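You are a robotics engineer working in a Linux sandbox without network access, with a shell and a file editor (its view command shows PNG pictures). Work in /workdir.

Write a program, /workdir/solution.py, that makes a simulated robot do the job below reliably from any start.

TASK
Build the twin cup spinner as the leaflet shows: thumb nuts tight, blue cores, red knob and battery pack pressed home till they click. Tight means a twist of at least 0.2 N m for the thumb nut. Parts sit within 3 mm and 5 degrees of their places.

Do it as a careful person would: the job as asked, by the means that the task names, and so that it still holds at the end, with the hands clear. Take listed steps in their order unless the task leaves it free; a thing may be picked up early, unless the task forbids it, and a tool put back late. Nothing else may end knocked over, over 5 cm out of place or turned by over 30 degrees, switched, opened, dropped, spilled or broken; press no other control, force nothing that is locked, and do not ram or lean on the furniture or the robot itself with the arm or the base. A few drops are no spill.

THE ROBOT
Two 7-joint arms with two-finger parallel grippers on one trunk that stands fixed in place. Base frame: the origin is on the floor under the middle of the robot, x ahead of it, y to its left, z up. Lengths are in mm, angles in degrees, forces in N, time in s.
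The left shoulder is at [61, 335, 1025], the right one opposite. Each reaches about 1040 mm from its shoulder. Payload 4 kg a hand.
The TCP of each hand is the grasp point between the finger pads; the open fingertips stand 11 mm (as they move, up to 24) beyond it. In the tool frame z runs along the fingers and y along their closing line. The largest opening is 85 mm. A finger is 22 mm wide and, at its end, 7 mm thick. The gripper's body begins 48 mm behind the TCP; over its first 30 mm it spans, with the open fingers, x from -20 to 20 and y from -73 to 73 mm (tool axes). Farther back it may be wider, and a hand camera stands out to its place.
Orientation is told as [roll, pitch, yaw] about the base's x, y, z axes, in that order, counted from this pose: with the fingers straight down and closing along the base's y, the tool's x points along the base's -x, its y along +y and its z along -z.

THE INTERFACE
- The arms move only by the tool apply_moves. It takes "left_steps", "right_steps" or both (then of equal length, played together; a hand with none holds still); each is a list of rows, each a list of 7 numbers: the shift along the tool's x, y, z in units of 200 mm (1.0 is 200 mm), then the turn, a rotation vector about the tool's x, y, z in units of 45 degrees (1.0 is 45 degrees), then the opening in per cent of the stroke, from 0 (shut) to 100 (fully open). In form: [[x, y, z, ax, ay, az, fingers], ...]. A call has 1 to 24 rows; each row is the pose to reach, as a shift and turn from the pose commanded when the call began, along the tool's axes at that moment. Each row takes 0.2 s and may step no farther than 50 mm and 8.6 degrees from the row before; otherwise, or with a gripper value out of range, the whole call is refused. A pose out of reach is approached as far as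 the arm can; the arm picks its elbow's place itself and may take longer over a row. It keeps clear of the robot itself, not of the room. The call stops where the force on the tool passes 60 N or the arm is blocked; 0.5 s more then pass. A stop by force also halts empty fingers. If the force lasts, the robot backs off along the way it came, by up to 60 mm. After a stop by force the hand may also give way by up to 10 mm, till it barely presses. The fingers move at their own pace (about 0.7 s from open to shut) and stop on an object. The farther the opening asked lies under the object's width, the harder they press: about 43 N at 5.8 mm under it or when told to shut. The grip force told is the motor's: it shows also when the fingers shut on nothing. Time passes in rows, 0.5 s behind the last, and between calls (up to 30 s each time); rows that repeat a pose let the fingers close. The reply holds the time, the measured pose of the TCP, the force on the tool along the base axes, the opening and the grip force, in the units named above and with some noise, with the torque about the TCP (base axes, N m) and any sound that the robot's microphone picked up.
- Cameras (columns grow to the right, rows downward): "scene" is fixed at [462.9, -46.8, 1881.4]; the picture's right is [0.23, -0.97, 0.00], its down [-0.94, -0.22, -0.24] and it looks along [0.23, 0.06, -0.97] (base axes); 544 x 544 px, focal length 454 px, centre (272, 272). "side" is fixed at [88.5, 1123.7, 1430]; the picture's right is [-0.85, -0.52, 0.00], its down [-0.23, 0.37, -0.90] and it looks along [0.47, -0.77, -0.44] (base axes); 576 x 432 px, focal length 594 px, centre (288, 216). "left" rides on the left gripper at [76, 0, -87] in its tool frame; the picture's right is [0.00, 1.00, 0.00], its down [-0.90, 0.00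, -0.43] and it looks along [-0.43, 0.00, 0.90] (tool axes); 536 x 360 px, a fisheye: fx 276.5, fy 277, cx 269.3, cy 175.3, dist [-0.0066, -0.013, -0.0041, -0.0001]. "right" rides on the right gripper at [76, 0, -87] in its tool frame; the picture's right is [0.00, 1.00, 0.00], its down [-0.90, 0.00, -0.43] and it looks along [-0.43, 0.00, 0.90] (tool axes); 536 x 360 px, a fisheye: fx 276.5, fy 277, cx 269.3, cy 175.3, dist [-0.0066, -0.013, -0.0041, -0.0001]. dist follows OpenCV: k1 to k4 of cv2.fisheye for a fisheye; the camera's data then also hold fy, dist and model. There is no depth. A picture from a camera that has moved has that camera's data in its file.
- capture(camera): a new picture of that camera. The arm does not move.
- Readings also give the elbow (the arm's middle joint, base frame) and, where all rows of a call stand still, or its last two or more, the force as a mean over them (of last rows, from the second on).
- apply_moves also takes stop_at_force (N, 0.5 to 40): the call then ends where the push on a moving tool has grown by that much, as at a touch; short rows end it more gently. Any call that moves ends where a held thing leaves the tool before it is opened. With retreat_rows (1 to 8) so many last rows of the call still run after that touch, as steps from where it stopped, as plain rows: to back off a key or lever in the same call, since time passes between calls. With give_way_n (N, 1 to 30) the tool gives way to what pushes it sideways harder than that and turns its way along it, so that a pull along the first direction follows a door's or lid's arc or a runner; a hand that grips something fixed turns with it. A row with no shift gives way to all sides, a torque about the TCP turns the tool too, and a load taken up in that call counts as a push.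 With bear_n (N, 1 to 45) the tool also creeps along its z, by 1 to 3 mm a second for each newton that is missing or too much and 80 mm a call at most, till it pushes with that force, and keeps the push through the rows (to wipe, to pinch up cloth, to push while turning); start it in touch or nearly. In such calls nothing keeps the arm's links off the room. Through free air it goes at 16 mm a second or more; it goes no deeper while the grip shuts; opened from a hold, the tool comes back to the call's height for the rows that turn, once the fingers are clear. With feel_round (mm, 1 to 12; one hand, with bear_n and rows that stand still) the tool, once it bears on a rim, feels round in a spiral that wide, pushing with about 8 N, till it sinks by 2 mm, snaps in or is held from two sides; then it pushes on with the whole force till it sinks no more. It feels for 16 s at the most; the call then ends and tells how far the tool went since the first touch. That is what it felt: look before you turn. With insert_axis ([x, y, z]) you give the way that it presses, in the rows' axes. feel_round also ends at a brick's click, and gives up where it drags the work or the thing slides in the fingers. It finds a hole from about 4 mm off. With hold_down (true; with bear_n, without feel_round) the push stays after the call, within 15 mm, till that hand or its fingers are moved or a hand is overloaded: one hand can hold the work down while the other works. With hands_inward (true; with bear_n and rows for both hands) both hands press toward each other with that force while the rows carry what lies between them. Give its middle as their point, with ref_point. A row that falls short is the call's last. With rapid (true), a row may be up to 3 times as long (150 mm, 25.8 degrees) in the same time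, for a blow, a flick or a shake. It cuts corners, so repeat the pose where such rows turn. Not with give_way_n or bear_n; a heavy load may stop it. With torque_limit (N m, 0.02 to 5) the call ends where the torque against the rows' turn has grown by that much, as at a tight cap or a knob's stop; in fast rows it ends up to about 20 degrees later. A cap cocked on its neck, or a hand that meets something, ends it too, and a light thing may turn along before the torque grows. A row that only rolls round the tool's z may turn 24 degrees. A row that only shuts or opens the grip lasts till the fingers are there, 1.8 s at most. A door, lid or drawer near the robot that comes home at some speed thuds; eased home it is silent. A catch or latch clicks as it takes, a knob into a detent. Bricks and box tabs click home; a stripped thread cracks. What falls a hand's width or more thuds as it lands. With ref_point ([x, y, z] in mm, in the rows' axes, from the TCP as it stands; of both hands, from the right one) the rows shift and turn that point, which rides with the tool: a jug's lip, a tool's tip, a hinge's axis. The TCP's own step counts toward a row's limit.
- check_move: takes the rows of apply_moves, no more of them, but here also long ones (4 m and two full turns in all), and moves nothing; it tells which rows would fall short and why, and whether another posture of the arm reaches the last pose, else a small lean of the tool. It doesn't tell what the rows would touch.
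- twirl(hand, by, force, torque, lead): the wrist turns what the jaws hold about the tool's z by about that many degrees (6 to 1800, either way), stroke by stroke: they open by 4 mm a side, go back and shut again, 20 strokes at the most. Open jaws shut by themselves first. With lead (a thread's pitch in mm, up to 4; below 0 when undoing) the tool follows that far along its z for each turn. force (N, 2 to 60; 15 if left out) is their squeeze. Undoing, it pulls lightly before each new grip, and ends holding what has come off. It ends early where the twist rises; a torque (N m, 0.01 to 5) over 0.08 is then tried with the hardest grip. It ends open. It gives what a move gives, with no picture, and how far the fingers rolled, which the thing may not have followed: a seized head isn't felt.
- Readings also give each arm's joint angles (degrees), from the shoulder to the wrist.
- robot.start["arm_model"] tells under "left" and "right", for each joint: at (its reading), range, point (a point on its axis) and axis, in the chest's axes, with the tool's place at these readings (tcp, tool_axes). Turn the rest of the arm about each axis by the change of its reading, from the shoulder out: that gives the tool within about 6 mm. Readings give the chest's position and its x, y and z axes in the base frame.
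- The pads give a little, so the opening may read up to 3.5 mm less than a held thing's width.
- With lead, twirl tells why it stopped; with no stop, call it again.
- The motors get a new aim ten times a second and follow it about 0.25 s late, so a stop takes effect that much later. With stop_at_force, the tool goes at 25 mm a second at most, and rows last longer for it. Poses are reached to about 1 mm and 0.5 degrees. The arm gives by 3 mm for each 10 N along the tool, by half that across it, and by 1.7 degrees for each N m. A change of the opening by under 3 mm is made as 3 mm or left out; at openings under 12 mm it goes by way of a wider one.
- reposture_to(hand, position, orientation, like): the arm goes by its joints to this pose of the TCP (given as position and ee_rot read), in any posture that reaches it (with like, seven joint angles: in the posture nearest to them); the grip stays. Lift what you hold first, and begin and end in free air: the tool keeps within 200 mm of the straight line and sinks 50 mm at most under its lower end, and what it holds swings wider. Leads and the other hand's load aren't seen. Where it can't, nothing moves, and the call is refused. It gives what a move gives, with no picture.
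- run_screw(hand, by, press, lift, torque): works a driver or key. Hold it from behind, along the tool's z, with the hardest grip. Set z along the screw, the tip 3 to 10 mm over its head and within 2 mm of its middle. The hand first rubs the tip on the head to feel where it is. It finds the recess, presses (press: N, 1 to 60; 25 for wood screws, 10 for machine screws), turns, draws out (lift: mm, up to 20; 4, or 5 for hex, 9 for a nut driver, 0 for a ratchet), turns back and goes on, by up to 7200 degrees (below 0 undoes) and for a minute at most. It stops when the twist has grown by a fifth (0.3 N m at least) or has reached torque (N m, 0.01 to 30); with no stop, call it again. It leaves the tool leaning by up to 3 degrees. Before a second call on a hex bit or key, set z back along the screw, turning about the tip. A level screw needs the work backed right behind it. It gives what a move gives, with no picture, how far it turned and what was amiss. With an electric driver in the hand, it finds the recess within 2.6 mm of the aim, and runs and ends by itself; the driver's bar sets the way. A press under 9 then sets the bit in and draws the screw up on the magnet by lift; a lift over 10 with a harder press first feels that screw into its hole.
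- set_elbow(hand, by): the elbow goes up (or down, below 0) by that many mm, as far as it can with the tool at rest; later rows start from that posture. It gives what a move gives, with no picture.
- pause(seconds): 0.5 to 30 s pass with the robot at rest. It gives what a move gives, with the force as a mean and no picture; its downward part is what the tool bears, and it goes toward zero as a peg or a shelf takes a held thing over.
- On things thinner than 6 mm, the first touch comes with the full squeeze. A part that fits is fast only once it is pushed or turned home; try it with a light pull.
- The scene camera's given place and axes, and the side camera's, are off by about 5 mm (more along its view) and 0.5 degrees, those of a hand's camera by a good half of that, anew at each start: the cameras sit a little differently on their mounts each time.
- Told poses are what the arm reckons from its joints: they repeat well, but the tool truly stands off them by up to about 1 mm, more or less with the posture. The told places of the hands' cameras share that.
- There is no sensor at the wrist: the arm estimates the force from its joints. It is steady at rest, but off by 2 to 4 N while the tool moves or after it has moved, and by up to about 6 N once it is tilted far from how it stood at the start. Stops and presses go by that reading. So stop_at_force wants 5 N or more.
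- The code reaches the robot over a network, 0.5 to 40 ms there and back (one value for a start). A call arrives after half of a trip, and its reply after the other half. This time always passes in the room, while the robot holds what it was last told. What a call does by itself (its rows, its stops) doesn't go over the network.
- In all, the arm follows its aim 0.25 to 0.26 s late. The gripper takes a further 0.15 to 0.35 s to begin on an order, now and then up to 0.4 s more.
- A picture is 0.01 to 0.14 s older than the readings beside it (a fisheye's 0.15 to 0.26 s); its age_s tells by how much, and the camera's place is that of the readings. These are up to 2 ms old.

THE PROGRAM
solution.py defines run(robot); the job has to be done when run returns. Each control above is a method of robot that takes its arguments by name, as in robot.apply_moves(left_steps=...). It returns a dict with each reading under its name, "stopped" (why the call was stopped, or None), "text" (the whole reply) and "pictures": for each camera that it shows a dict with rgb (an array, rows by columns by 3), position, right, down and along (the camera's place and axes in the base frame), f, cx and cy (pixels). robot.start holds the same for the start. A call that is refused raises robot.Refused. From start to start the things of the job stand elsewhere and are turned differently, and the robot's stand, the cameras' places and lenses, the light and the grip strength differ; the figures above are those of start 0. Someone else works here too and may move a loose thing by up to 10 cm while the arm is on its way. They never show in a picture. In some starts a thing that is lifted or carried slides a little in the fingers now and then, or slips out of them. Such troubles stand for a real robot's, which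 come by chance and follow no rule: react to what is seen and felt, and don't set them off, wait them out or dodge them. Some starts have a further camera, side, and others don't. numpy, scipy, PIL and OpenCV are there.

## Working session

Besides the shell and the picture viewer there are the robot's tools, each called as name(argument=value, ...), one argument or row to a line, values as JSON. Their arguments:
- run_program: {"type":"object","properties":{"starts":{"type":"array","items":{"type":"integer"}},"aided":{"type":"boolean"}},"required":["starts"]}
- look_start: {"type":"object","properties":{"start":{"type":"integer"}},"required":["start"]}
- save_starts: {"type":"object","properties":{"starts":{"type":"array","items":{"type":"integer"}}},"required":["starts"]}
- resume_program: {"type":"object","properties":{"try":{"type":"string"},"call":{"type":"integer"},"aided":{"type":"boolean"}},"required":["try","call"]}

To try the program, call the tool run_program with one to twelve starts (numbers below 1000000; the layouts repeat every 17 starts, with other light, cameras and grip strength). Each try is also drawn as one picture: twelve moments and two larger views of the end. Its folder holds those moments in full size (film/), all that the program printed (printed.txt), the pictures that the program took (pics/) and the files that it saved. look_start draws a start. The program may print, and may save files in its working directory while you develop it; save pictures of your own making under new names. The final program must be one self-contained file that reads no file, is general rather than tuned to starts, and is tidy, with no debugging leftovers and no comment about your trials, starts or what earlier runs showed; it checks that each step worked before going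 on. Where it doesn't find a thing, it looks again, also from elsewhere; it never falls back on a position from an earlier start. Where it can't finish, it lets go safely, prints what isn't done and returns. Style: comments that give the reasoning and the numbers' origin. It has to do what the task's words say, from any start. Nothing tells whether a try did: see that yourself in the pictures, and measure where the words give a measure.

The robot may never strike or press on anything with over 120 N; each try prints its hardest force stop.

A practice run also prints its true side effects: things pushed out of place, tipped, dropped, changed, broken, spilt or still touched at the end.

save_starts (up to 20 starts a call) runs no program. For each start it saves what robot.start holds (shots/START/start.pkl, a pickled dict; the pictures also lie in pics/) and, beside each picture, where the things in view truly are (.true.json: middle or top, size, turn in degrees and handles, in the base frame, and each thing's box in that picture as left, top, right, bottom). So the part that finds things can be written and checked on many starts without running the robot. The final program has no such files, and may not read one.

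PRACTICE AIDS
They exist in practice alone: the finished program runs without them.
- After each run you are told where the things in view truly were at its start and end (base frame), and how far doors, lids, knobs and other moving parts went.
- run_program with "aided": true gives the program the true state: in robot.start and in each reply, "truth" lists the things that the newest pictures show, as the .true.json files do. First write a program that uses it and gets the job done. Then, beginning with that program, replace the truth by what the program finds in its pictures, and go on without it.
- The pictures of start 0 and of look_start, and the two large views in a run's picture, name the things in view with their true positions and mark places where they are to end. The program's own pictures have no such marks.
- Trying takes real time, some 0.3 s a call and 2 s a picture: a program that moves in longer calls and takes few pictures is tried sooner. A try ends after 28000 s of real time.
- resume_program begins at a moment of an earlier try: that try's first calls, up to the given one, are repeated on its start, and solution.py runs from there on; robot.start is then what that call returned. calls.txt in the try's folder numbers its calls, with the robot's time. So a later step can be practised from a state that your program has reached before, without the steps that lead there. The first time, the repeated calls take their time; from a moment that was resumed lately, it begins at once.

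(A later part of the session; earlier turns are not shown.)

```bash
cd /workdir && cat src/d_finding.py
```

```text
# ---------------------------------------------------------------- finding parts

WORK_DEPTH = 910.0  # Beyond this x no hand gets down to the table; the leaflet stands there.
CHANCE = np.random.default_rng(0)
UPRIGHT, ON_BACK, ON_FRONT, ON_LEFT, ON_RIGHT, UPSIDE_DOWN = (
    turn(v) for v in (0 * X, -90 * Y, 90 * Y, -90 * X, 90 * X, 180 * X))


class Look:
    """What tells a kind of part: its colours, the ways it can lie (the usual one first), how high the tray's
    cradles hold it, a mark that shows which way round it is, and the turns that leave its outline much the same."""

    def __init__(self, colours, count, rests, cradle=0.0, mark=None, flips=()):
        self.colours, self.count, self.rests, self.cradle, self.mark = colours.split(), count, rests, cradle, mark
        self.flips = [pose(pivot, turn(vector)) @ pose(np.negative(pivot)) for pivot, vector in flips]


# Large parts of clear colour come first: once found, they explain pixels that could pass for the others.
LOOKS = {
    "core": Look("blue", 2, [UPRIGHT, ON_BACK, ON_FRONT], 15.5, flips=[((-30, 0, 0), 180 * Z)]),
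    "pan": Look("pink", 2, [UPRIGHT, UPSIDE_DOWN, ON_LEFT]),
    "guard": Look("purple", 1, [UPRIGHT, ON_BACK]),
    "block": Look("teal", 2, [UPRIGHT, ON_BACK]),
    "motor": Look("teal", 1, [UPRIGHT, ON_FRONT, ON_LEFT, ON_RIGHT], 0, ("gold", blocks(([-54, -15, 37], [-43, 15, 67]))),
                  [((0, 0, 0), angle * Z) for angle in (90, 180, 270)]),
    "arbor": Look("white", 2, [UPRIGHT], 11.5, ("gold", blocks(([79, -11, -11], [87, 11, 11]))), [((0, 0, 0), 180 * Z)]),
    "gear": Look("gold", 2, [UPRIGHT, ON_BACK, ON_FRONT], 16.2, flips=[((5, 0, 0), 180 * Z)]),
    "bar": Look("black", 2, [UPRIGHT, ON_BACK], 10.0),
    "battery": Look("black grey orange", 1, [UPRIGHT, ON_BACK, ON_LEFT, UPSIDE_DOWN], 0,
                    ("orange", blocks(([15, -24, 30], [16.5, 24, 40]), ([-16.5, -24, 30], [-15, 24, 40]))),
                    [((0, 0, 19.8), vector) for vector in (180 * X, 90 * Y, -90 * Y)]),
    "knob": Look("red", 1, [UPRIGHT, ON_BACK]),
    "nut": Look("gold", 4, [UPRIGHT, ON_BACK, UPSIDE_DOWN]),
}


class Rays:
    """Sample rays through the pixels of a colour (worth more than 0) and through those around them (less)."""

    def __init__(self, kind, views, known, near, reach, count=900):
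        look, rows = LOOKS[kind], []
        front = next(body.place[0] for body in known if body.kind == "table")
        # Parts lie on or near the trays, which are 260 mm wide.
        sides = [body.place[1] + reach for body in known if body.kind == "tray" for reach in (-260, 260)]
        solid = [body for body in known if body.kind in LOOKS or body.kind in ("plate", "base")]
        for view in views:
            own = view.coloured(*look.colours)
            mark = view.coloured(look.mark[0]) if look.mark else np.zeros_like(own)
            # The pixels of another part may lie in front of this one, so they count less than bare ground.
            bare = view.coloured("table", "wood")
            close = cv2.dilate(own.astype(np.uint8), np.ones((19, 19))) > 0
            step = 1 if kind in ("nut", "knob") else 2
            row, column = np.array(np.nonzero(close[::step, ::step])) * step
            pixels = np.stack([column, row], 1)
            ends = view.on_level(pixels, TABLE_TOP - 10)
            rays = unit(ends - view.place)
            keep = view.inside(pixels) & (rays[:, 2] < -0.45) & (ends[:, 0] < WORK_DEPTH + 60)
            keep &= (view.on_level(pixels, TABLE_TOP)[:, 0] > front) & (ends[:, 1] > min(sides)) & (ends[:, 1] < max(sides))
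            keep &= np.linalg.norm(np.cross(rays, near - view.place), axis=1) < reach
            keep[keep] = ~view.covered(ends[keep], solid, 1.5)
            if view.hand is not None:
                keep[keep] = ~view.covered(ends[keep], [view.hand], 2.5)
            worth = np.where(own, 1.0, np.where(bare, -1.0, -0.4))[row, column]
            rows.append(np.column_stack([np.tile(view.place, (len(ends), 1)), ends, worth, mark[row, column]])[keep])
        rows = np.vstack(rows)
        marks = rows[rows[:, 7] > 0]
        self.marks = marks[CHANCE.permutation(len(marks))[:80]]
        self.mark_worth = 3.0 * len(marks) / max(len(self.marks), 1)
        # Rays of the colour itself are the rarer ones and tell more, so up to half of the sample goes to them.
        parts = [part.copy() for part in (rows[rows[:, 6] > 0], rows[rows[:, 6] <= 0])]
        for part in parts:
            part[:, 6] *= max(len(part) / (count // 2), 1)
        self.rows = np.vstack([part[CHANCE.permutation(len(part))[:count // 2]] for part in parts])
        self.kind = kind

    def score(self, axes, places, stride=1):
        def hits(shape, rows, grow=0.0):
            eyes, ends = (np.matmul(rows[None, :, k:k + 3] - places[:, None], axes).reshape(-1, 3) for k in (0, 3))
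            return shape.hides(eyes, ends, grow).reshape(len(places), -1)

        # The colour has to end where the part does: what spills over its outline belongs to something larger.
        rows = self.rows[::stride]
        inner, own = hits(SHAPES[self.kind], rows), rows[:, 6] > 0
        spill = hits(SHAPES[self.kind], rows[own], 6.0) & ~inner[:, own]
        total = (inner @ rows[:, 6] - 0.5 * spill @ rows[own, 6]) * stride
        if len(self.marks):
            total += hits(LOOKS[self.kind].mark[1], self.marks).sum(1) * self.mark_worth
        return total


def guesses(rays, near, reach, rests, loose):
    """The poses that cover most of a part's colour, best first, by random trials and their refinement.

    A part that is not loose stands level; a loose one may also lean on something.
    """
    kind = rays.kind
    model = Body(kind, SHAPES[kind], np.eye(4))
    seeds = rays.rows[rays.rows[:, 6] > 0]
    if len(seeds) < 20:
        return []
    count, lines, brood = 500 + 300 * len(rests), 8, 16
    rest = np.array(rests)[CHANCE.integers(len(rests), size=count)]
    axes = turn(np.outer(CHANCE.uniform(0, 360, count), Z)) @ rest
    floors = [0.0, TRAY_THICKNESS, TRAY_THICKNESS + LOOKS[kind].cradle]
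    heights = TABLE_TOP + CHANCE.choice(floors, count) + np.abs(rest[:, 2]) @ (model.high - model.middle)
    seeds = seeds[CHANCE.integers(len(seeds), size=count)]
    centres = seeds[:, :3] + (seeds[:, 3:6] - seeds[:, :3]) * ((heights - seeds[:, 2]) / (seeds[:, 5] - seeds[:, 2]))[:, None]

    def rated(axes, centres, stride=1):
        far = (np.linalg.norm((centres - near)[:, :2], axis=1) > reach) | (centres[:, 0] > WORK_DEPTH)
        return rays.score(axes, centres - axes @ model.middle, stride) - 1e6 * far

    # No spot gets more than half of the lines of search, lest one patch of colour take them all.
    scores, best = rated(axes, centres, 3), []
    for n in np.argsort(-scores):
        if len(best) < lines and sum(length(centres[n] - centres[k]) < 1.5 * model.radius for k in best) < lines // 2:
            best.append(n)
    best = (best * lines)[:lines]
    axes, centres = axes[best], centres[best]
    for size in np.geomspace(0.3 * model.radius + 2, 0.7, 12):
        wobble = CHANCE.normal(size=(lines, brood, 6)) * size * CHANCE.choice([0.15, 1], (lines, brood, 6))
        wobble[:, 0] = 0
        wobble *= [1, 1, 0.3, 0.7 * loose, 0.7 * loose, 1]
        new_axes = turn(np.degrees(wobble[..., 3:].reshape(-1, 3)) / model.radius) @ np.repeat(axes, brood, 0)
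        new_centres = (centres[:, None] + wobble[..., :3]).reshape(-1, 3)
        scores = rated(new_axes, new_centres)
        best = scores.reshape(lines, brood).argmax(1) + brood * np.arange(lines)
        axes, centres, scores = new_axes[best], new_centres[best], scores[best]
    return [(scores[n], model.at(pose(centres[n] - axes[n] @ model.middle, axes[n])))
            for n in np.argsort(-scores) if scores[n] > 0]


def edge_hits(body, views, others):
    return np.concatenate([Outline(view, body, others, 1.5).hits() for view in views])


def support(body, views, others):
    """How well the views bear a body out: the share of its visible edges that they show."""
    hits = edge_hits(body, views, others)
    return hits.sum() / (len(hits) + 8)


def evidence(body, views, others, par=0.45):
    """Ranks poses of one part: an edge that shows counts for a pose, one that fails to counts against it."""
    return (edge_hits(body, views, others) - par).sum()


def refine(bodies, views, others, sigma, spans=(), reaches=(3, 2, 1.5)):
    """Fits bodies that move as one to the views, first by a search over each of the spans.

    Shifts and turns are about the first body's centre, in level axes with x along its longest side.
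    """
    first = bodies[0]
    frame = pose(first.centre, yaw=bearing(first.frame[:3, (first.high - first.low).argmax()]))
    freedom = Freedom(sigma, bodies, [frame] * len(bodies))
    pairs = [(view, body) for view in views for body in bodies]
    for span in spans:
        search(pairs, freedom, span, others + bodies)
    fit(pairs, [freedom], others + bodies, reaches)


def levelled(body):
    """The body with its steepest axis set upright."""
    axes = body.frame[:3, :3]
    axis = np.abs(axes[2]).argmax()
    up = axes[:, axis] * np.sign(axes[2, axis])
    level = turn(unit(np.cross(up, Z)) * angle_between(up, Z)) @ axes
    return body.at(pose(body.centre - level @ body.middle, level))


def ground(points, known):
    """The height of the table, tray or plate under each point."""
    height = np.full(len(points), TABLE_TOP)
    for body in known:
        if body.kind in ("tray", "plate"):
            local = carry(inverse(body.frame), points)
            height[(np.abs(local[:, :2]) < body.high[:2]).all(1)] = body.place[2]
    return height


def lowered(body, known):
    """The body moved up or down till it just touches the ground."""
    skin = body.skin
    return body.at(shifted(body.frame, Z * (ground(skin, known) - skin[:, 2]).max()))


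def ways_to_lie(body, known):
    """The poses near the body's in which it can be at rest: level, on its cradle, or leaning on a board's edge."""
    level = lowered(levelled(body), known)
    ways = [level]
    if LOOKS[body.kind].cradle:
        ways.append(level.at(shifted(level.frame, Z * LOOKS[body.kind].cradle)))
    for board in (b for b in known if b.kind in ("tray", "plate")):
        local = carry(inverse(board.frame), body.centre)[:2]
        beyond = np.abs(local) - board.high[:2]
        if -3 < beyond.max() < body.radius:
            outward = board.frame[:3, beyond.argmax()] * np.sign(local[beyond.argmax()])
            for angle in (8, 16, 28, 42):
                axes = turn(np.cross(Z, outward) * angle) @ level.frame[:3, :3]
                ways.append(lowered(body.at(pose(body.centre - axes @ body.middle, axes)), known))
    return ways


def slid(body, views, known):
    """A long part moved along itself to where most of its cross edges show; its long edges fit anywhere."""
    axis, shifts = body.frame[:3, (body.high - body.low).argmax()], spread(-70, 70, 0.7)
    score = np.zeros(len(shifts))
    for view in views:
        outline = Outline(view, body, known, 1)
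        if len(outline.points):
            slope = view.slope(outline.world(), outline.normals)
            cross = np.abs(unit(slope) @ axis) > 0.4
            pixels = view.project(outline.world()[cross, None] + shifts[:, None] * axis)
            step = 0.7 * outline.normals[cross, None]
            if cross.any():
                one, other = view.read(view.channels, pixels + step), view.read(view.channels, pixels - step)
                change = np.linalg.norm(one - other, axis=2) / (25 + (one + other)[..., 0] / 2)
                score += (change / (change + 0.15) * view.inside(pixels)).sum(0)
    return body.at(shifted(body.frame, axis * shifts[score.argmax()]))


def settle(body, views, known):
    """A loose part fitted in the best of the ways that it can lie, or freely if none of them will do."""
    slide = [5 + body.radius / 10, 0, 0, 0, 0, 0]
    options = []
    for way in ways_to_lie(body, known):
        lean = 0 if np.abs(way.frame[2, :3]).max() > 0.9999 else 4
        refine([way], views, known, [8, 8, 0.3, lean, lean, 5], [[6, 6, 0, 0, 0, min(200 / body.radius, 4)], slide])
        if body.kind in ("arbor", "bar"):
            way = slid(way, views, known)
            refine([way], views, known, [2, 2, 0.3, lean, lean, 1])
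        # A fit with more freedom always matches a little better, so it has to win by a margin.
        options.append((evidence(way, views, known, 0.48 if lean else 0.45), way))
    best = max(options, key=lambda pair: pair[0])
    if support(best[1], views, known) < 0.6:
        free = body.at(body.frame)
        refine([free], views, known, [5, 5, 4, 8, 8, 5], [slide], (4, 3, 2, 1.5))
        best = max(best, (evidence(free, views, known, 0.6), free), key=lambda pair: pair[0])
    return best[1]


def find(kind, views, known, near=(700, 0, TABLE_TOP), reach=700, anyhow=False):
    """The likeliest part of a kind that the known bodies don't account for; None if the views show none."""
    look, near = LOOKS[kind], np.array(near, float)
    rests = look.rests if anyhow or kind == "battery" else [UPRIGHT]
    loose = anyhow or kind in ("nut", "knob", "battery", "motor", "pan")
    decoys = []
    for attempt in range(4):
        rays = Rays(kind, views, known + decoys, near, reach + length(np.ptp(SHAPES[kind].corners, axis=0)) / 2)
        options, found, tried = guesses(rays, near, reach, rests, loose), [], []
        for score, guess in options:
            if len(tried) < 3 and score > 0.4 * options[0][0] and not any(alike(guess, other) for other in tried):
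                best_views = facing(views, guess, known)
                body = settle(guess, best_views, known)
                tried += [guess]
                if not any(alike(body, other) for _, other in found):
                    for way in [body] + [settle(body.at(body.frame @ flip), best_views, known) for flip in look.flips]:
                        # True parts show over 0.6 of their edges, and mere patches of their colour under 0.45.
                        if support(way, best_views, known) > 0.5:
                            colour = max(rays.score(way.frame[None, :3, :3], way.place[None])[0], 0)
                            found.append((evidence(way, best_views, known) * colour, way))
        if found or not tried:
            return max(found, key=lambda pair: pair[0])[1] if found else None
        # The first miss may be bad luck in the trials; after that, what was tried is set aside.
        decoys += tried if attempt else []
    return None


def facing(views, body, others=(), most=3):
    """The few views that show a body best: near, not at the picture's rim, and not hidden."""
    points = body.skin[::len(body.shape.skin) // 30 + 1]
    solid = [other for other in others if other is not body and other.kind in LOOKS]

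    def worth(view):
        toward = body.centre - view.place
        seen = view.inside(view.project(points))
        seen[seen] = ~view.covered(points[seen], solid + [view.hand])
        return seen.mean() / length(toward) * np.clip(unit(toward) @ view.frame[:3, 2] - 0.4, 0.0, 0.5)

    worths = np.array([worth(view) for view in views])
    return [views[n] for n in np.argsort(-worths)[:most] if worths[n] >= 0.3 * worths.max()]


def alike(body, other):
    """Whether two poses of a kind fill about the same space in the same way."""
    apart = turn_vector(inverse(body.frame) @ other.frame)
    if body.kind in ROUND:
        apart = angle_between(body.frame[:3, ROUND[body.kind]], other.frame[:3, ROUND[body.kind]])
    elif body.kind in TWOFOLD:
        apart = min(length(apart), length(turn_vector(inverse(body.frame) @ other.frame @ pose(yaw=180))))
    return length(apart) < 12 and length(body.centre - other.centre) < 8


def find_table(views):
    """The table as a body, its origin on the front edge: there the top's colour gives way to the floor's."""
    xs = spread(400, 580, 2)
    grid = np.stack(np.meshgrid(xs, spread(-500, 500, 10), [TABLE_TOP]), -1)[:, :, 0]
    votes = np.zeros(len(xs))
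    for view in views:
        pixels = view.project(grid)
        seen = view.inside(pixels)
        if view.hand is not None:
            seen &= ~view.covered(grid.reshape(-1, 3), [view.hand], 3).reshape(seen.shape)
        light = view.read(view.channels, pixels)[..., 0] * view.read(np.float32(view.coloured("table")), pixels)
        votes[3:-3] += ((light[:, 6:] - light[:, :-6]) * (seen[:, 6:] & seen[:, :-6])).sum(0)
    return Body("table", blocks(([0, -900, -40], [700, 900, 0])), pose([xs[votes.argmax()], 0, TABLE_TOP]))


def find_boards(kind, count, views, table):
    """Plates or trays: in a plan of the table, the rectangles that are most of their colour inside and least outside."""
    colour, top = ("white", PLATE_THICKNESS) if kind == "plate" else ("wood", TRAY_THICKNESS)
    cell, steps = 4.0, np.arange(-190, 191)
    grid = np.stack(np.meshgrid(700 + cell * steps, cell * steps, [TABLE_TOP + top]), -1)[:, :, 0]
    within = (grid[..., 0] > table.place[0]) & (grid[..., 0] < WORK_DEPTH + 40) & (np.abs(grid[..., 1]) < 650)
    votes, looks = np.zeros((2, *within.shape), np.float32)
    for view in views:
        pixels = view.project(grid)
        seen = within & view.inside(pixels) & (unit(grid - view.place)[..., 2] < -0.6)
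        if view.hand is not None:
            seen[seen] = ~view.covered(grid[seen], [view.hand], 3)
        other = view.coloured("table", "wood" if kind == "plate" else "table")
        votes += seen * view.read(np.float32(view.coloured(colour)) - other, pixels)
        looks += seen
    plan, boards = votes / (looks + np.float32(0.5)), []
    size = np.rint(SHAPES[kind].corners.max(0)[:2] / cell).astype(int) * 2 + 1
    for _ in range(count):
        options = []
        for yaw in np.arange(-90, 90, 1.5):
            warp = cv2.getRotationMatrix2D((190, 190), yaw, 1)
            turned = cv2.warpAffine(plan, warp, plan.shape)
            inner, outer = (cv2.boxFilter(turned, -1, tuple(size + rim), normalize=False) for rim in (0, 8))
            _, score, _, spot = cv2.minMaxLoc(2 * inner - outer)
            options.append((score, yaw, *(cv2.invertAffineTransform(warp) @ [*spot, 1] - 190) * cell))
        _, yaw, x, y = max(options)
        boards.append(Body(kind, SHAPES[kind], pose([700 + x, y, TABLE_TOP + top], yaw=yaw)))
        plan[(np.abs(carry(inverse(boards[-1].frame), grid)[..., :2]) < boards[-1].high[:2]).all(-1)] = -0.5
        refine(boards[-1:], views, [], [5, 5, 0, 0, 0, 2], [[5, 5, 0, 0, 0, 1.5]])
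    return boards


def find_base(views, table):
    """The plate and what stands on it. The plate's outline fits either way round; the fittings tell which."""
    plate, options = find_boards("plate", 1, views, table)[0], []
    for yaw in (0, 180):
        work = [Body(kind, SHAPES[kind], plate.frame @ pose(yaw=yaw)) for kind in ("plate", "base")]
        refine(work, facing(views, plate, most=6), [], [5, 5, 0, 0, 0, 3], [[4, 4, 0, 0, 0, 1.5]])
        options.append((work, support(work[1], facing(views, plate, most=6), work)))
    return max(options, key=lambda pair: pair[1])


def seat_on_pads(views):
    """A first fit of a hand camera's place on its mount, by where the open pads show."""
    mount = Freedom([2.5, 2.5, 2.5, 0.3, 0.3, 0.3], views, [view.frame for view in views])
    pairs = [(view, Body("fingers", pad_edges(WIDEST), view.hand.frame)) for view in views]
    search(pairs, mount, [7, 7, 6, 0, 0, 0], [])
    fit(pairs, [mount], [])


def calibrate(cameras, groups, known):
    """Fits each hand camera's seat on its mount, with the hand's own pads and groups of bodies on the table.

    The pads fix the camera's place in the tool, and the things seen from several places fix its axes.
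    """
    pairs, freedoms = [], []
    for views in cameras:
        mount = Freedom([2.5, 2.5, 2.5, 0.3, 0.3, 0.3], views, [view.frame for view in views])
        errors = [inverse(view.told) @ view.frame for view in views]
        mount.total = np.concatenate([errors[0][:3, 3], turn_vector(errors[0])])
        freedoms.append(mount)
        for view in views:
            # The arm's own error moves hand and camera together, differently in each posture.
            pads = Body("fingers", pad_edges(WIDEST), view.hand.frame)
            freedoms.append(Freedom([0.6, 0.6, 0.6, 0.1, 0.1, 0.12], [view, pads], [pads.frame] * 2))
            pairs += [(view, body) for body in [pads] + sum(groups, [])]
    for group in groups:
        freedoms.append(Freedom([5, 5, 0, 0, 0, 3], group, [pose(group[0].centre)] * len(group)))
    fit(pairs, freedoms, known, (5, 4, 3, 2, 2, 1.5))
    mounts = [pose(f.total[:3], turn(f.total[3:])) for f in freedoms if f.sigma[0] == 2.5]
    return mounts
```

```bash
cd /workdir && cat src/e_arms.py src/f_grips.py
```

```text
# ---------------------------------------------------------------- the arms

UPPER_ARM, FOREARM, HAND = 420.8, 314.4, 309.0  # from robot.start["arm_model"]
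LONGEST_REACH = 718.0  # Shoulder to wrist; the stretched arm measures 735, but follows badly near that.
FINGERS_DOWN = np.diag([1.0, -1.0, -1.0])  # with the camera on the far side, where the wrist's roll is centred
FAST, BRISK = 45.0, 14.0  # mm a row: above everything, and down among the parts
TURN_PER_ROW = 7.8


class Trouble(Exception):
    """A step did not go as it should."""


def tool_axes(roll, lean=(0, 0, 0)):
    """The tool's axes with its camera at the bearing roll, then leant by a level turn vector."""
    return turn(lean) @ turn(Z * roll) @ FINGERS_DOWN


def lean_and_roll(frame):
    lean = unit(np.cross(-Z, frame[:3, 2])) * angle_between(-Z, frame[:3, 2])
    return lean, bearing(turn(-lean) @ frame[:3, 0])


def backed(frames, by):
    """Tool poses drawn back along their fingers."""
    return frames @ pose(-by * Z)


class Arm:
    """One arm: its readings, its reach, its camera and what it holds."""

    def __init__(self, robot, name):
        self.robot, self.name = robot, name
        self.side = 1 if name == "left" else -1
        self.shoulder = np.add(robot.start["chest position"], [61, 335 * self.side, 0.3])
        self.mount, self.cast = np.eye(4), np.zeros(2)
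        self.opening = WIDEST
        self.load, self.load_pose = None, None
        self.read(robot.start)

    def read(self, reply):
        axes = Rotation.from_euler("xyz", reply[self.name + "_ee_rot"], degrees=True).as_matrix()
        self.frame = pose(reply[self.name + "_position"], axes @ np.diag([-1.0, 1.0, -1.0]))
        self.width = float(np.clip(reply[self.name + "_gripper_width"], 0, WIDEST))
        self.force = np.array(reply[self.name + "_wrist_force"])
        self.reply = reply
        if self.load:
            self.load.frame = self.frame @ self.load_pose
        return reply

    @property
    def place(self):
        return self.frame[:3, 3]

    def hand(self, whole=False):
        return Body("hand", hand_shape(round(self.width), whole), self.frame)

    def posture(self, frames):
        """For tool poses, with the elbow up: the wrist's distance from the shoulder, its bend and its roll."""
        x, z = frames[..., :3, 0], frames[..., :3, 2]
        span = frames[..., :3, 3] - HAND * z - self.shoulder
        far, along = np.linalg.norm(span, axis=-1, keepdims=True), unit(span)
        cosine = np.clip((far ** 2 + FOREARM ** 2 - UPPER_ARM ** 2) / (2 * far * FOREARM), -1, 1)
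        forearm = along * cosine - unit(Z - along * along[..., 2:]) * np.sqrt(1 - cosine ** 2)
        hinge = unit(np.cross(forearm, z))
        bend = np.degrees(np.arccos(np.clip((forearm * z).sum(-1), -1, 1)))
        return far[..., 0], bend, np.degrees(np.arctan2((x * hinge).sum(-1), (x * np.cross(z, hinge)).sum(-1)))

    def effort(self, frames, slack=0.0):
        """How awkward tool poses are, about 1 for each thing that is. Out of the joints' ranges it is infinite."""
        far, bend, roll = self.posture(frames)
        lean = np.degrees(np.arccos(np.clip(-frames[..., 2, 2], -1, 1)))
        fine = (far < LONGEST_REACH + slack) & (far > 330) & (bend > 18) & (bend < 110) & (np.abs(roll) < 150)
        cost = (lean / 30) ** 2 + (roll / 140) ** 4 + (np.maximum(far - 695, 0) / 25) ** 2
        return np.where(fine & (lean < 52), cost + (np.maximum(35 - bend, 0) / 12) ** 2, np.inf)

    def way(self, *stops, pace=FAST):
        """Rows from here through the stops. The wrist rolls the way round that keeps it off its end stops."""
        poses, start = [], self.frame
        for stop in stops:
            ends = []
            for frame in (start, stop):
                lean, roll = lean_and_roll(frame)
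                centred = bearing(frame[:3, 3] - HAND * frame[:3, 2] - self.shoulder) + self.posture(frame)[2]
                ends.append(np.concatenate([frame[:3, 3], lean, [centred + wrapped(roll - centred)]]))
            change = ends[1] - ends[0]
            count = int(max(length(change[:3]) / pace, length(change[3:]) / TURN_PER_ROW)) + 1
            # The arm cuts corners unless it is given a row's time to catch up.
            poses += poses[-1:] + [pose(at[:3], tool_axes(at[6], at[3:6]))
                                   for at in np.linspace(ends[0], ends[1], count + 1)[1:]]
            start = stop
        return poses

    def rows(self, poses):
        steps = [inverse(self.frame) @ frame for frame in poses]
        share = float(np.clip(100 * self.opening / WIDEST, 0, 100))
        return [[*(step[:3, 3] / 200).tolist(), *(turn_vector(step) / 45).tolist(), share] for step in steps]

    def move(self, *stops, pace=FAST, rest=0):
        poses = self.way(*stops, pace=pace)
        drive({self: poses + poses[-1:] * rest})

    def feel(self, poses, **options):
        """One call that may end early, at a touch."""
        return self.read(self.robot.apply_moves(**{self.name + "_steps": self.rows(poses)}, **options))

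    def grip(self, opening):
        self.opening = opening
        self.feel([self.frame])

    def look(self):
        return View(self.robot.capture(camera=self.name)["pictures"][self.name], self.mount, self.hand(), self.cast)


def drive(ways):
    """Plays each arm's list of poses, all at once; an arm that is through first waits at its end."""
    count = max(len(poses) for poses in ways.values())
    for first in range(0, count, 24):
        parts = {arm: (poses + poses[-1:] * count)[first:min(first + 24, count)] for arm, poses in ways.items()}
        robot = next(iter(ways)).robot
        reply = robot.apply_moves(**{arm.name + "_steps": arm.rows(poses) for arm, poses in parts.items()})
        for arm in ways:
            arm.read(reply)
        if reply["stopped"]:
            raise Trouble(f"a move was stopped: {reply['stopped']}")
        for arm, poses in parts.items():
            miss = inverse(arm.frame) @ poses[-1]
            if length(miss[:3, 3]) > 5 or length(turn_vector(miss)) > 3:
                raise Trouble(f"the {arm.name} arm fell short of a pose")


# ---------------------------------------------------------------- choosing a grip

# Where a part can be pinched: a point midway between the pads, the closing line (None: any line across the part's
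# round axis), the width there, how far the fingertips go past the point, and a cost for being second best.
PINCHES = {
    "pan": [((0, 0, 12), Y, 55.6, 7, 0), ((0, 27, 12), Y, 2, 7, 0.5), ((0, -27, 12), Y, 2, 7, 0.5),
            ((49, 0, 12), X, 2, 7, 1), ((-49, 0, 12), X, 2, 7, 1)],
    "block": [((0, 0, 45), X, 13.8, 9, 0)],
    "arbor": [((13.5, 0, 0), None, 15.8, 6, 0), ((-42, 0, 0), None, 15.8, 6, 0.3)],
    "bar": [((0, 0, 3.85), X, 13.9, 6, 0)],
    "nut": [((0, 0, 9), None, 25.3, 5.5, 0)],
    "gear": [((8.5, 0, 0), None, 62.5, 6, 0), ((22.5, 0, 0), None, 25.9, 6, 0.5)],
    "core": [((-28, 0, 0), None, 55.9, 7, 0)],
    "battery": [((0, 0, 21), Y, 47.6, 6, 0), ((0, 0, 21), X, 31.8, 6, 0.2), ((0, 0, 20), Z, 39.6, 5, 1)],
    "motor": [((0, 0, 56), Y, 41.6, 8, 0), ((0, 0, 65), X, 41.6, 7, 1.5)],
    "knob": [((0, 0, 8), None, 24.6, 5, 0)],
    "guard": [((0, 0, 97.5), X, 13.4, 6, 0)],
    "stud": [((0, 0, STUD_TOP - 14), None, 5.8, 9, 0), ((0, 0, STUD_TOP - 6), None, 5.8, 5, 2)],
}
STANDOFF = 35.0  # The fingers come in along their length from this far back.


@functools.lru_cache(maxsize=None)
def grips(kind):
    """Every way to hold a kind of part: the tool's poses in the part's axes, the widths and the costs."""
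    frames, widths, costs = [], [], []
    for centre, closing, width, past, cost in PINCHES[kind]:
        if closing is None:
            axis = np.eye(3)[ROUND[kind]]
            lines, step = [turn(axis * angle) @ np.roll(axis, 1) for angle in range(0, 360, 10)], 10
        else:
            axis, lines, step = np.roll(closing, 1), [closing, -closing], 5
        for line in lines:
            for along in turn(np.outer(range(0, 360, step), line)) @ axis:
                axes = np.stack([np.cross(line, along), line, along], 1)
                for shallower in (0, 2, 4):
                    frames.append(pose(centre + along * (past - shallower - tip_reach(width)), axes))
                    widths.append(width)
                    costs.append(cost + 0.3 * shallower)
    return np.array(frames), np.array(widths), np.array(costs)


def twins(kind, frame):
    """The poses in which a part is the same as in this one."""
    if kind in ROUND:
        return [frame @ pose(axes=turn(np.eye(3)[ROUND[kind]] * angle)) for angle in range(0, 360, 10)]
    return [frame, frame @ pose(yaw=180)] if kind in TWOFOLD else [frame]


def lowest(body):
    return body.corners[:, 2].min()


def highest(body):
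    return body.corners[:, 2].max()


class Room:
    """Tells how much room the hand has among some bodies."""

    PLENTY = 7.0

    def __init__(self, bodies):
        self.bodies, self.memory = bodies, {}
        self.cloud = np.vstack([np.zeros((0, 3))] + [body.skin for body in bodies
                                                     if body.kind not in ("table", "wall", "tray", "plate")])

    def around(self, frame, opening):
        key = (np.rint(frame * 50).astype(int).tobytes(), round(opening))
        if key not in self.memory:
            # The hand's corners find flat faces, and the bodies' skins find edges and pins.
            hand = Body("hand", hand_shape(round(opening), True), frame)
            corners = hand.corners
            self.memory[key] = min([hand.gap(self.cloud, self.PLENTY)]
                                   + [body.gap(corners, self.PLENTY) for body in self.bodies])
        return self.memory[key]

    def opening(self, frames, width, gaps):
        """The cost for lack of room at these poses, and the opening that shares the room best with the part."""
        best = (-np.inf, 0)
        for gap in gaps:
            opening = float(np.clip(width + 2 * gap, 13, WIDEST))
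            room = min(self.around(frame, opening) for frame in frames)
            best = max(best, (min(room, gap, self.around(frames[0], width)), opening))
            if room >= gap or room < -4:
                break
        return (max(gaps[0] - best[0], 0) / 4) ** 2 + 1 / best[0] if best[0] > 0.7 else np.inf, best[1]


class Plan:
    """How a part gets to a goal: by which arm and grip, with what openings to take it and to let it go."""

    def __init__(self, cost, arm, grip, width, goal, take_opening, release_opening):
        self.cost, self.arm, self.grip, self.width, self.goal = cost, arm, grip, width, goal
        self.take_opening, self.release_opening = take_opening, release_opening


def plan_carry(part, goals, arms, others, ceiling, lead_in=np.zeros(3), most_lean=52, camera_side=np.zeros(3)):
    """The cheapest way to take a part and set it at one of the goals; None if there is none.

    The part comes to its goal from lead_in away, with the tool leaning by most_lean at the most and,
    if it can be, with the camera toward camera_side.
    """
    frames, widths, costs = grips(part.kind)
    keep = (part.frame @ frames)[:, 2, 2] < -0.6
    frames, widths, costs = frames[keep], widths[keep], costs[keep]
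    goals = np.array(goals)
    takes, sets = part.frame @ frames, goals[:, None] @ frames
    rises = [pose(Z * (ceiling - lowest(part))), pose(lead_in * [1, 1, 0] + Z * (ceiling - lowest(part.at(goals[0]))))]
    totals = []
    for arm in arms:
        total = costs + arm.effort(takes) + 1.5 * arm.effort(sets) - sets[..., :3, 0] @ camera_side
        total += np.abs(arm.posture(takes)[2] - arm.posture(sets)[2]) / 200
        total += np.abs(arm.posture(takes)[2] - arm.posture(arm.frame)[2]) / 300
        fine = np.isfinite(arm.effort(rises[0] @ takes, 7) + arm.effort(rises[1] @ sets, 7))
        totals.append(np.where(fine & (-sets[..., 2, 2] >= np.cos(np.radians(most_lean))), total, np.inf))
    totals, room, itself, best = np.array(totals), Room(others), Room([part]), None
    for index in np.argsort(totals, axis=None):
        arm, goal, n = np.unravel_index(index, totals.shape)
        cost = totals[arm, goal, n]
        if cost >= (best.cost if best else np.inf) or len(room.memory) > 1500:
            break
        cramped, take_opening = room.opening([takes[n], backed(takes[n], STANDOFF)], widths[n], (7, 5, 3.5, 2.5))
        if cost + cramped >= (best.cost if best else np.inf) or itself.around(takes[n], take_opening) < 0.7:
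            continue
        cost += cramped
        cramped, release_opening = room.opening([sets[goal, n], shifted(sets[goal, n], lead_in)], widths[n], (4, 2.5))
        if cost + cramped < (best.cost if best else np.inf):
            best = Plan(cost + cramped, arms[arm], frames[n], widths[n], goals[goal], take_opening, release_opening)
    return best
```

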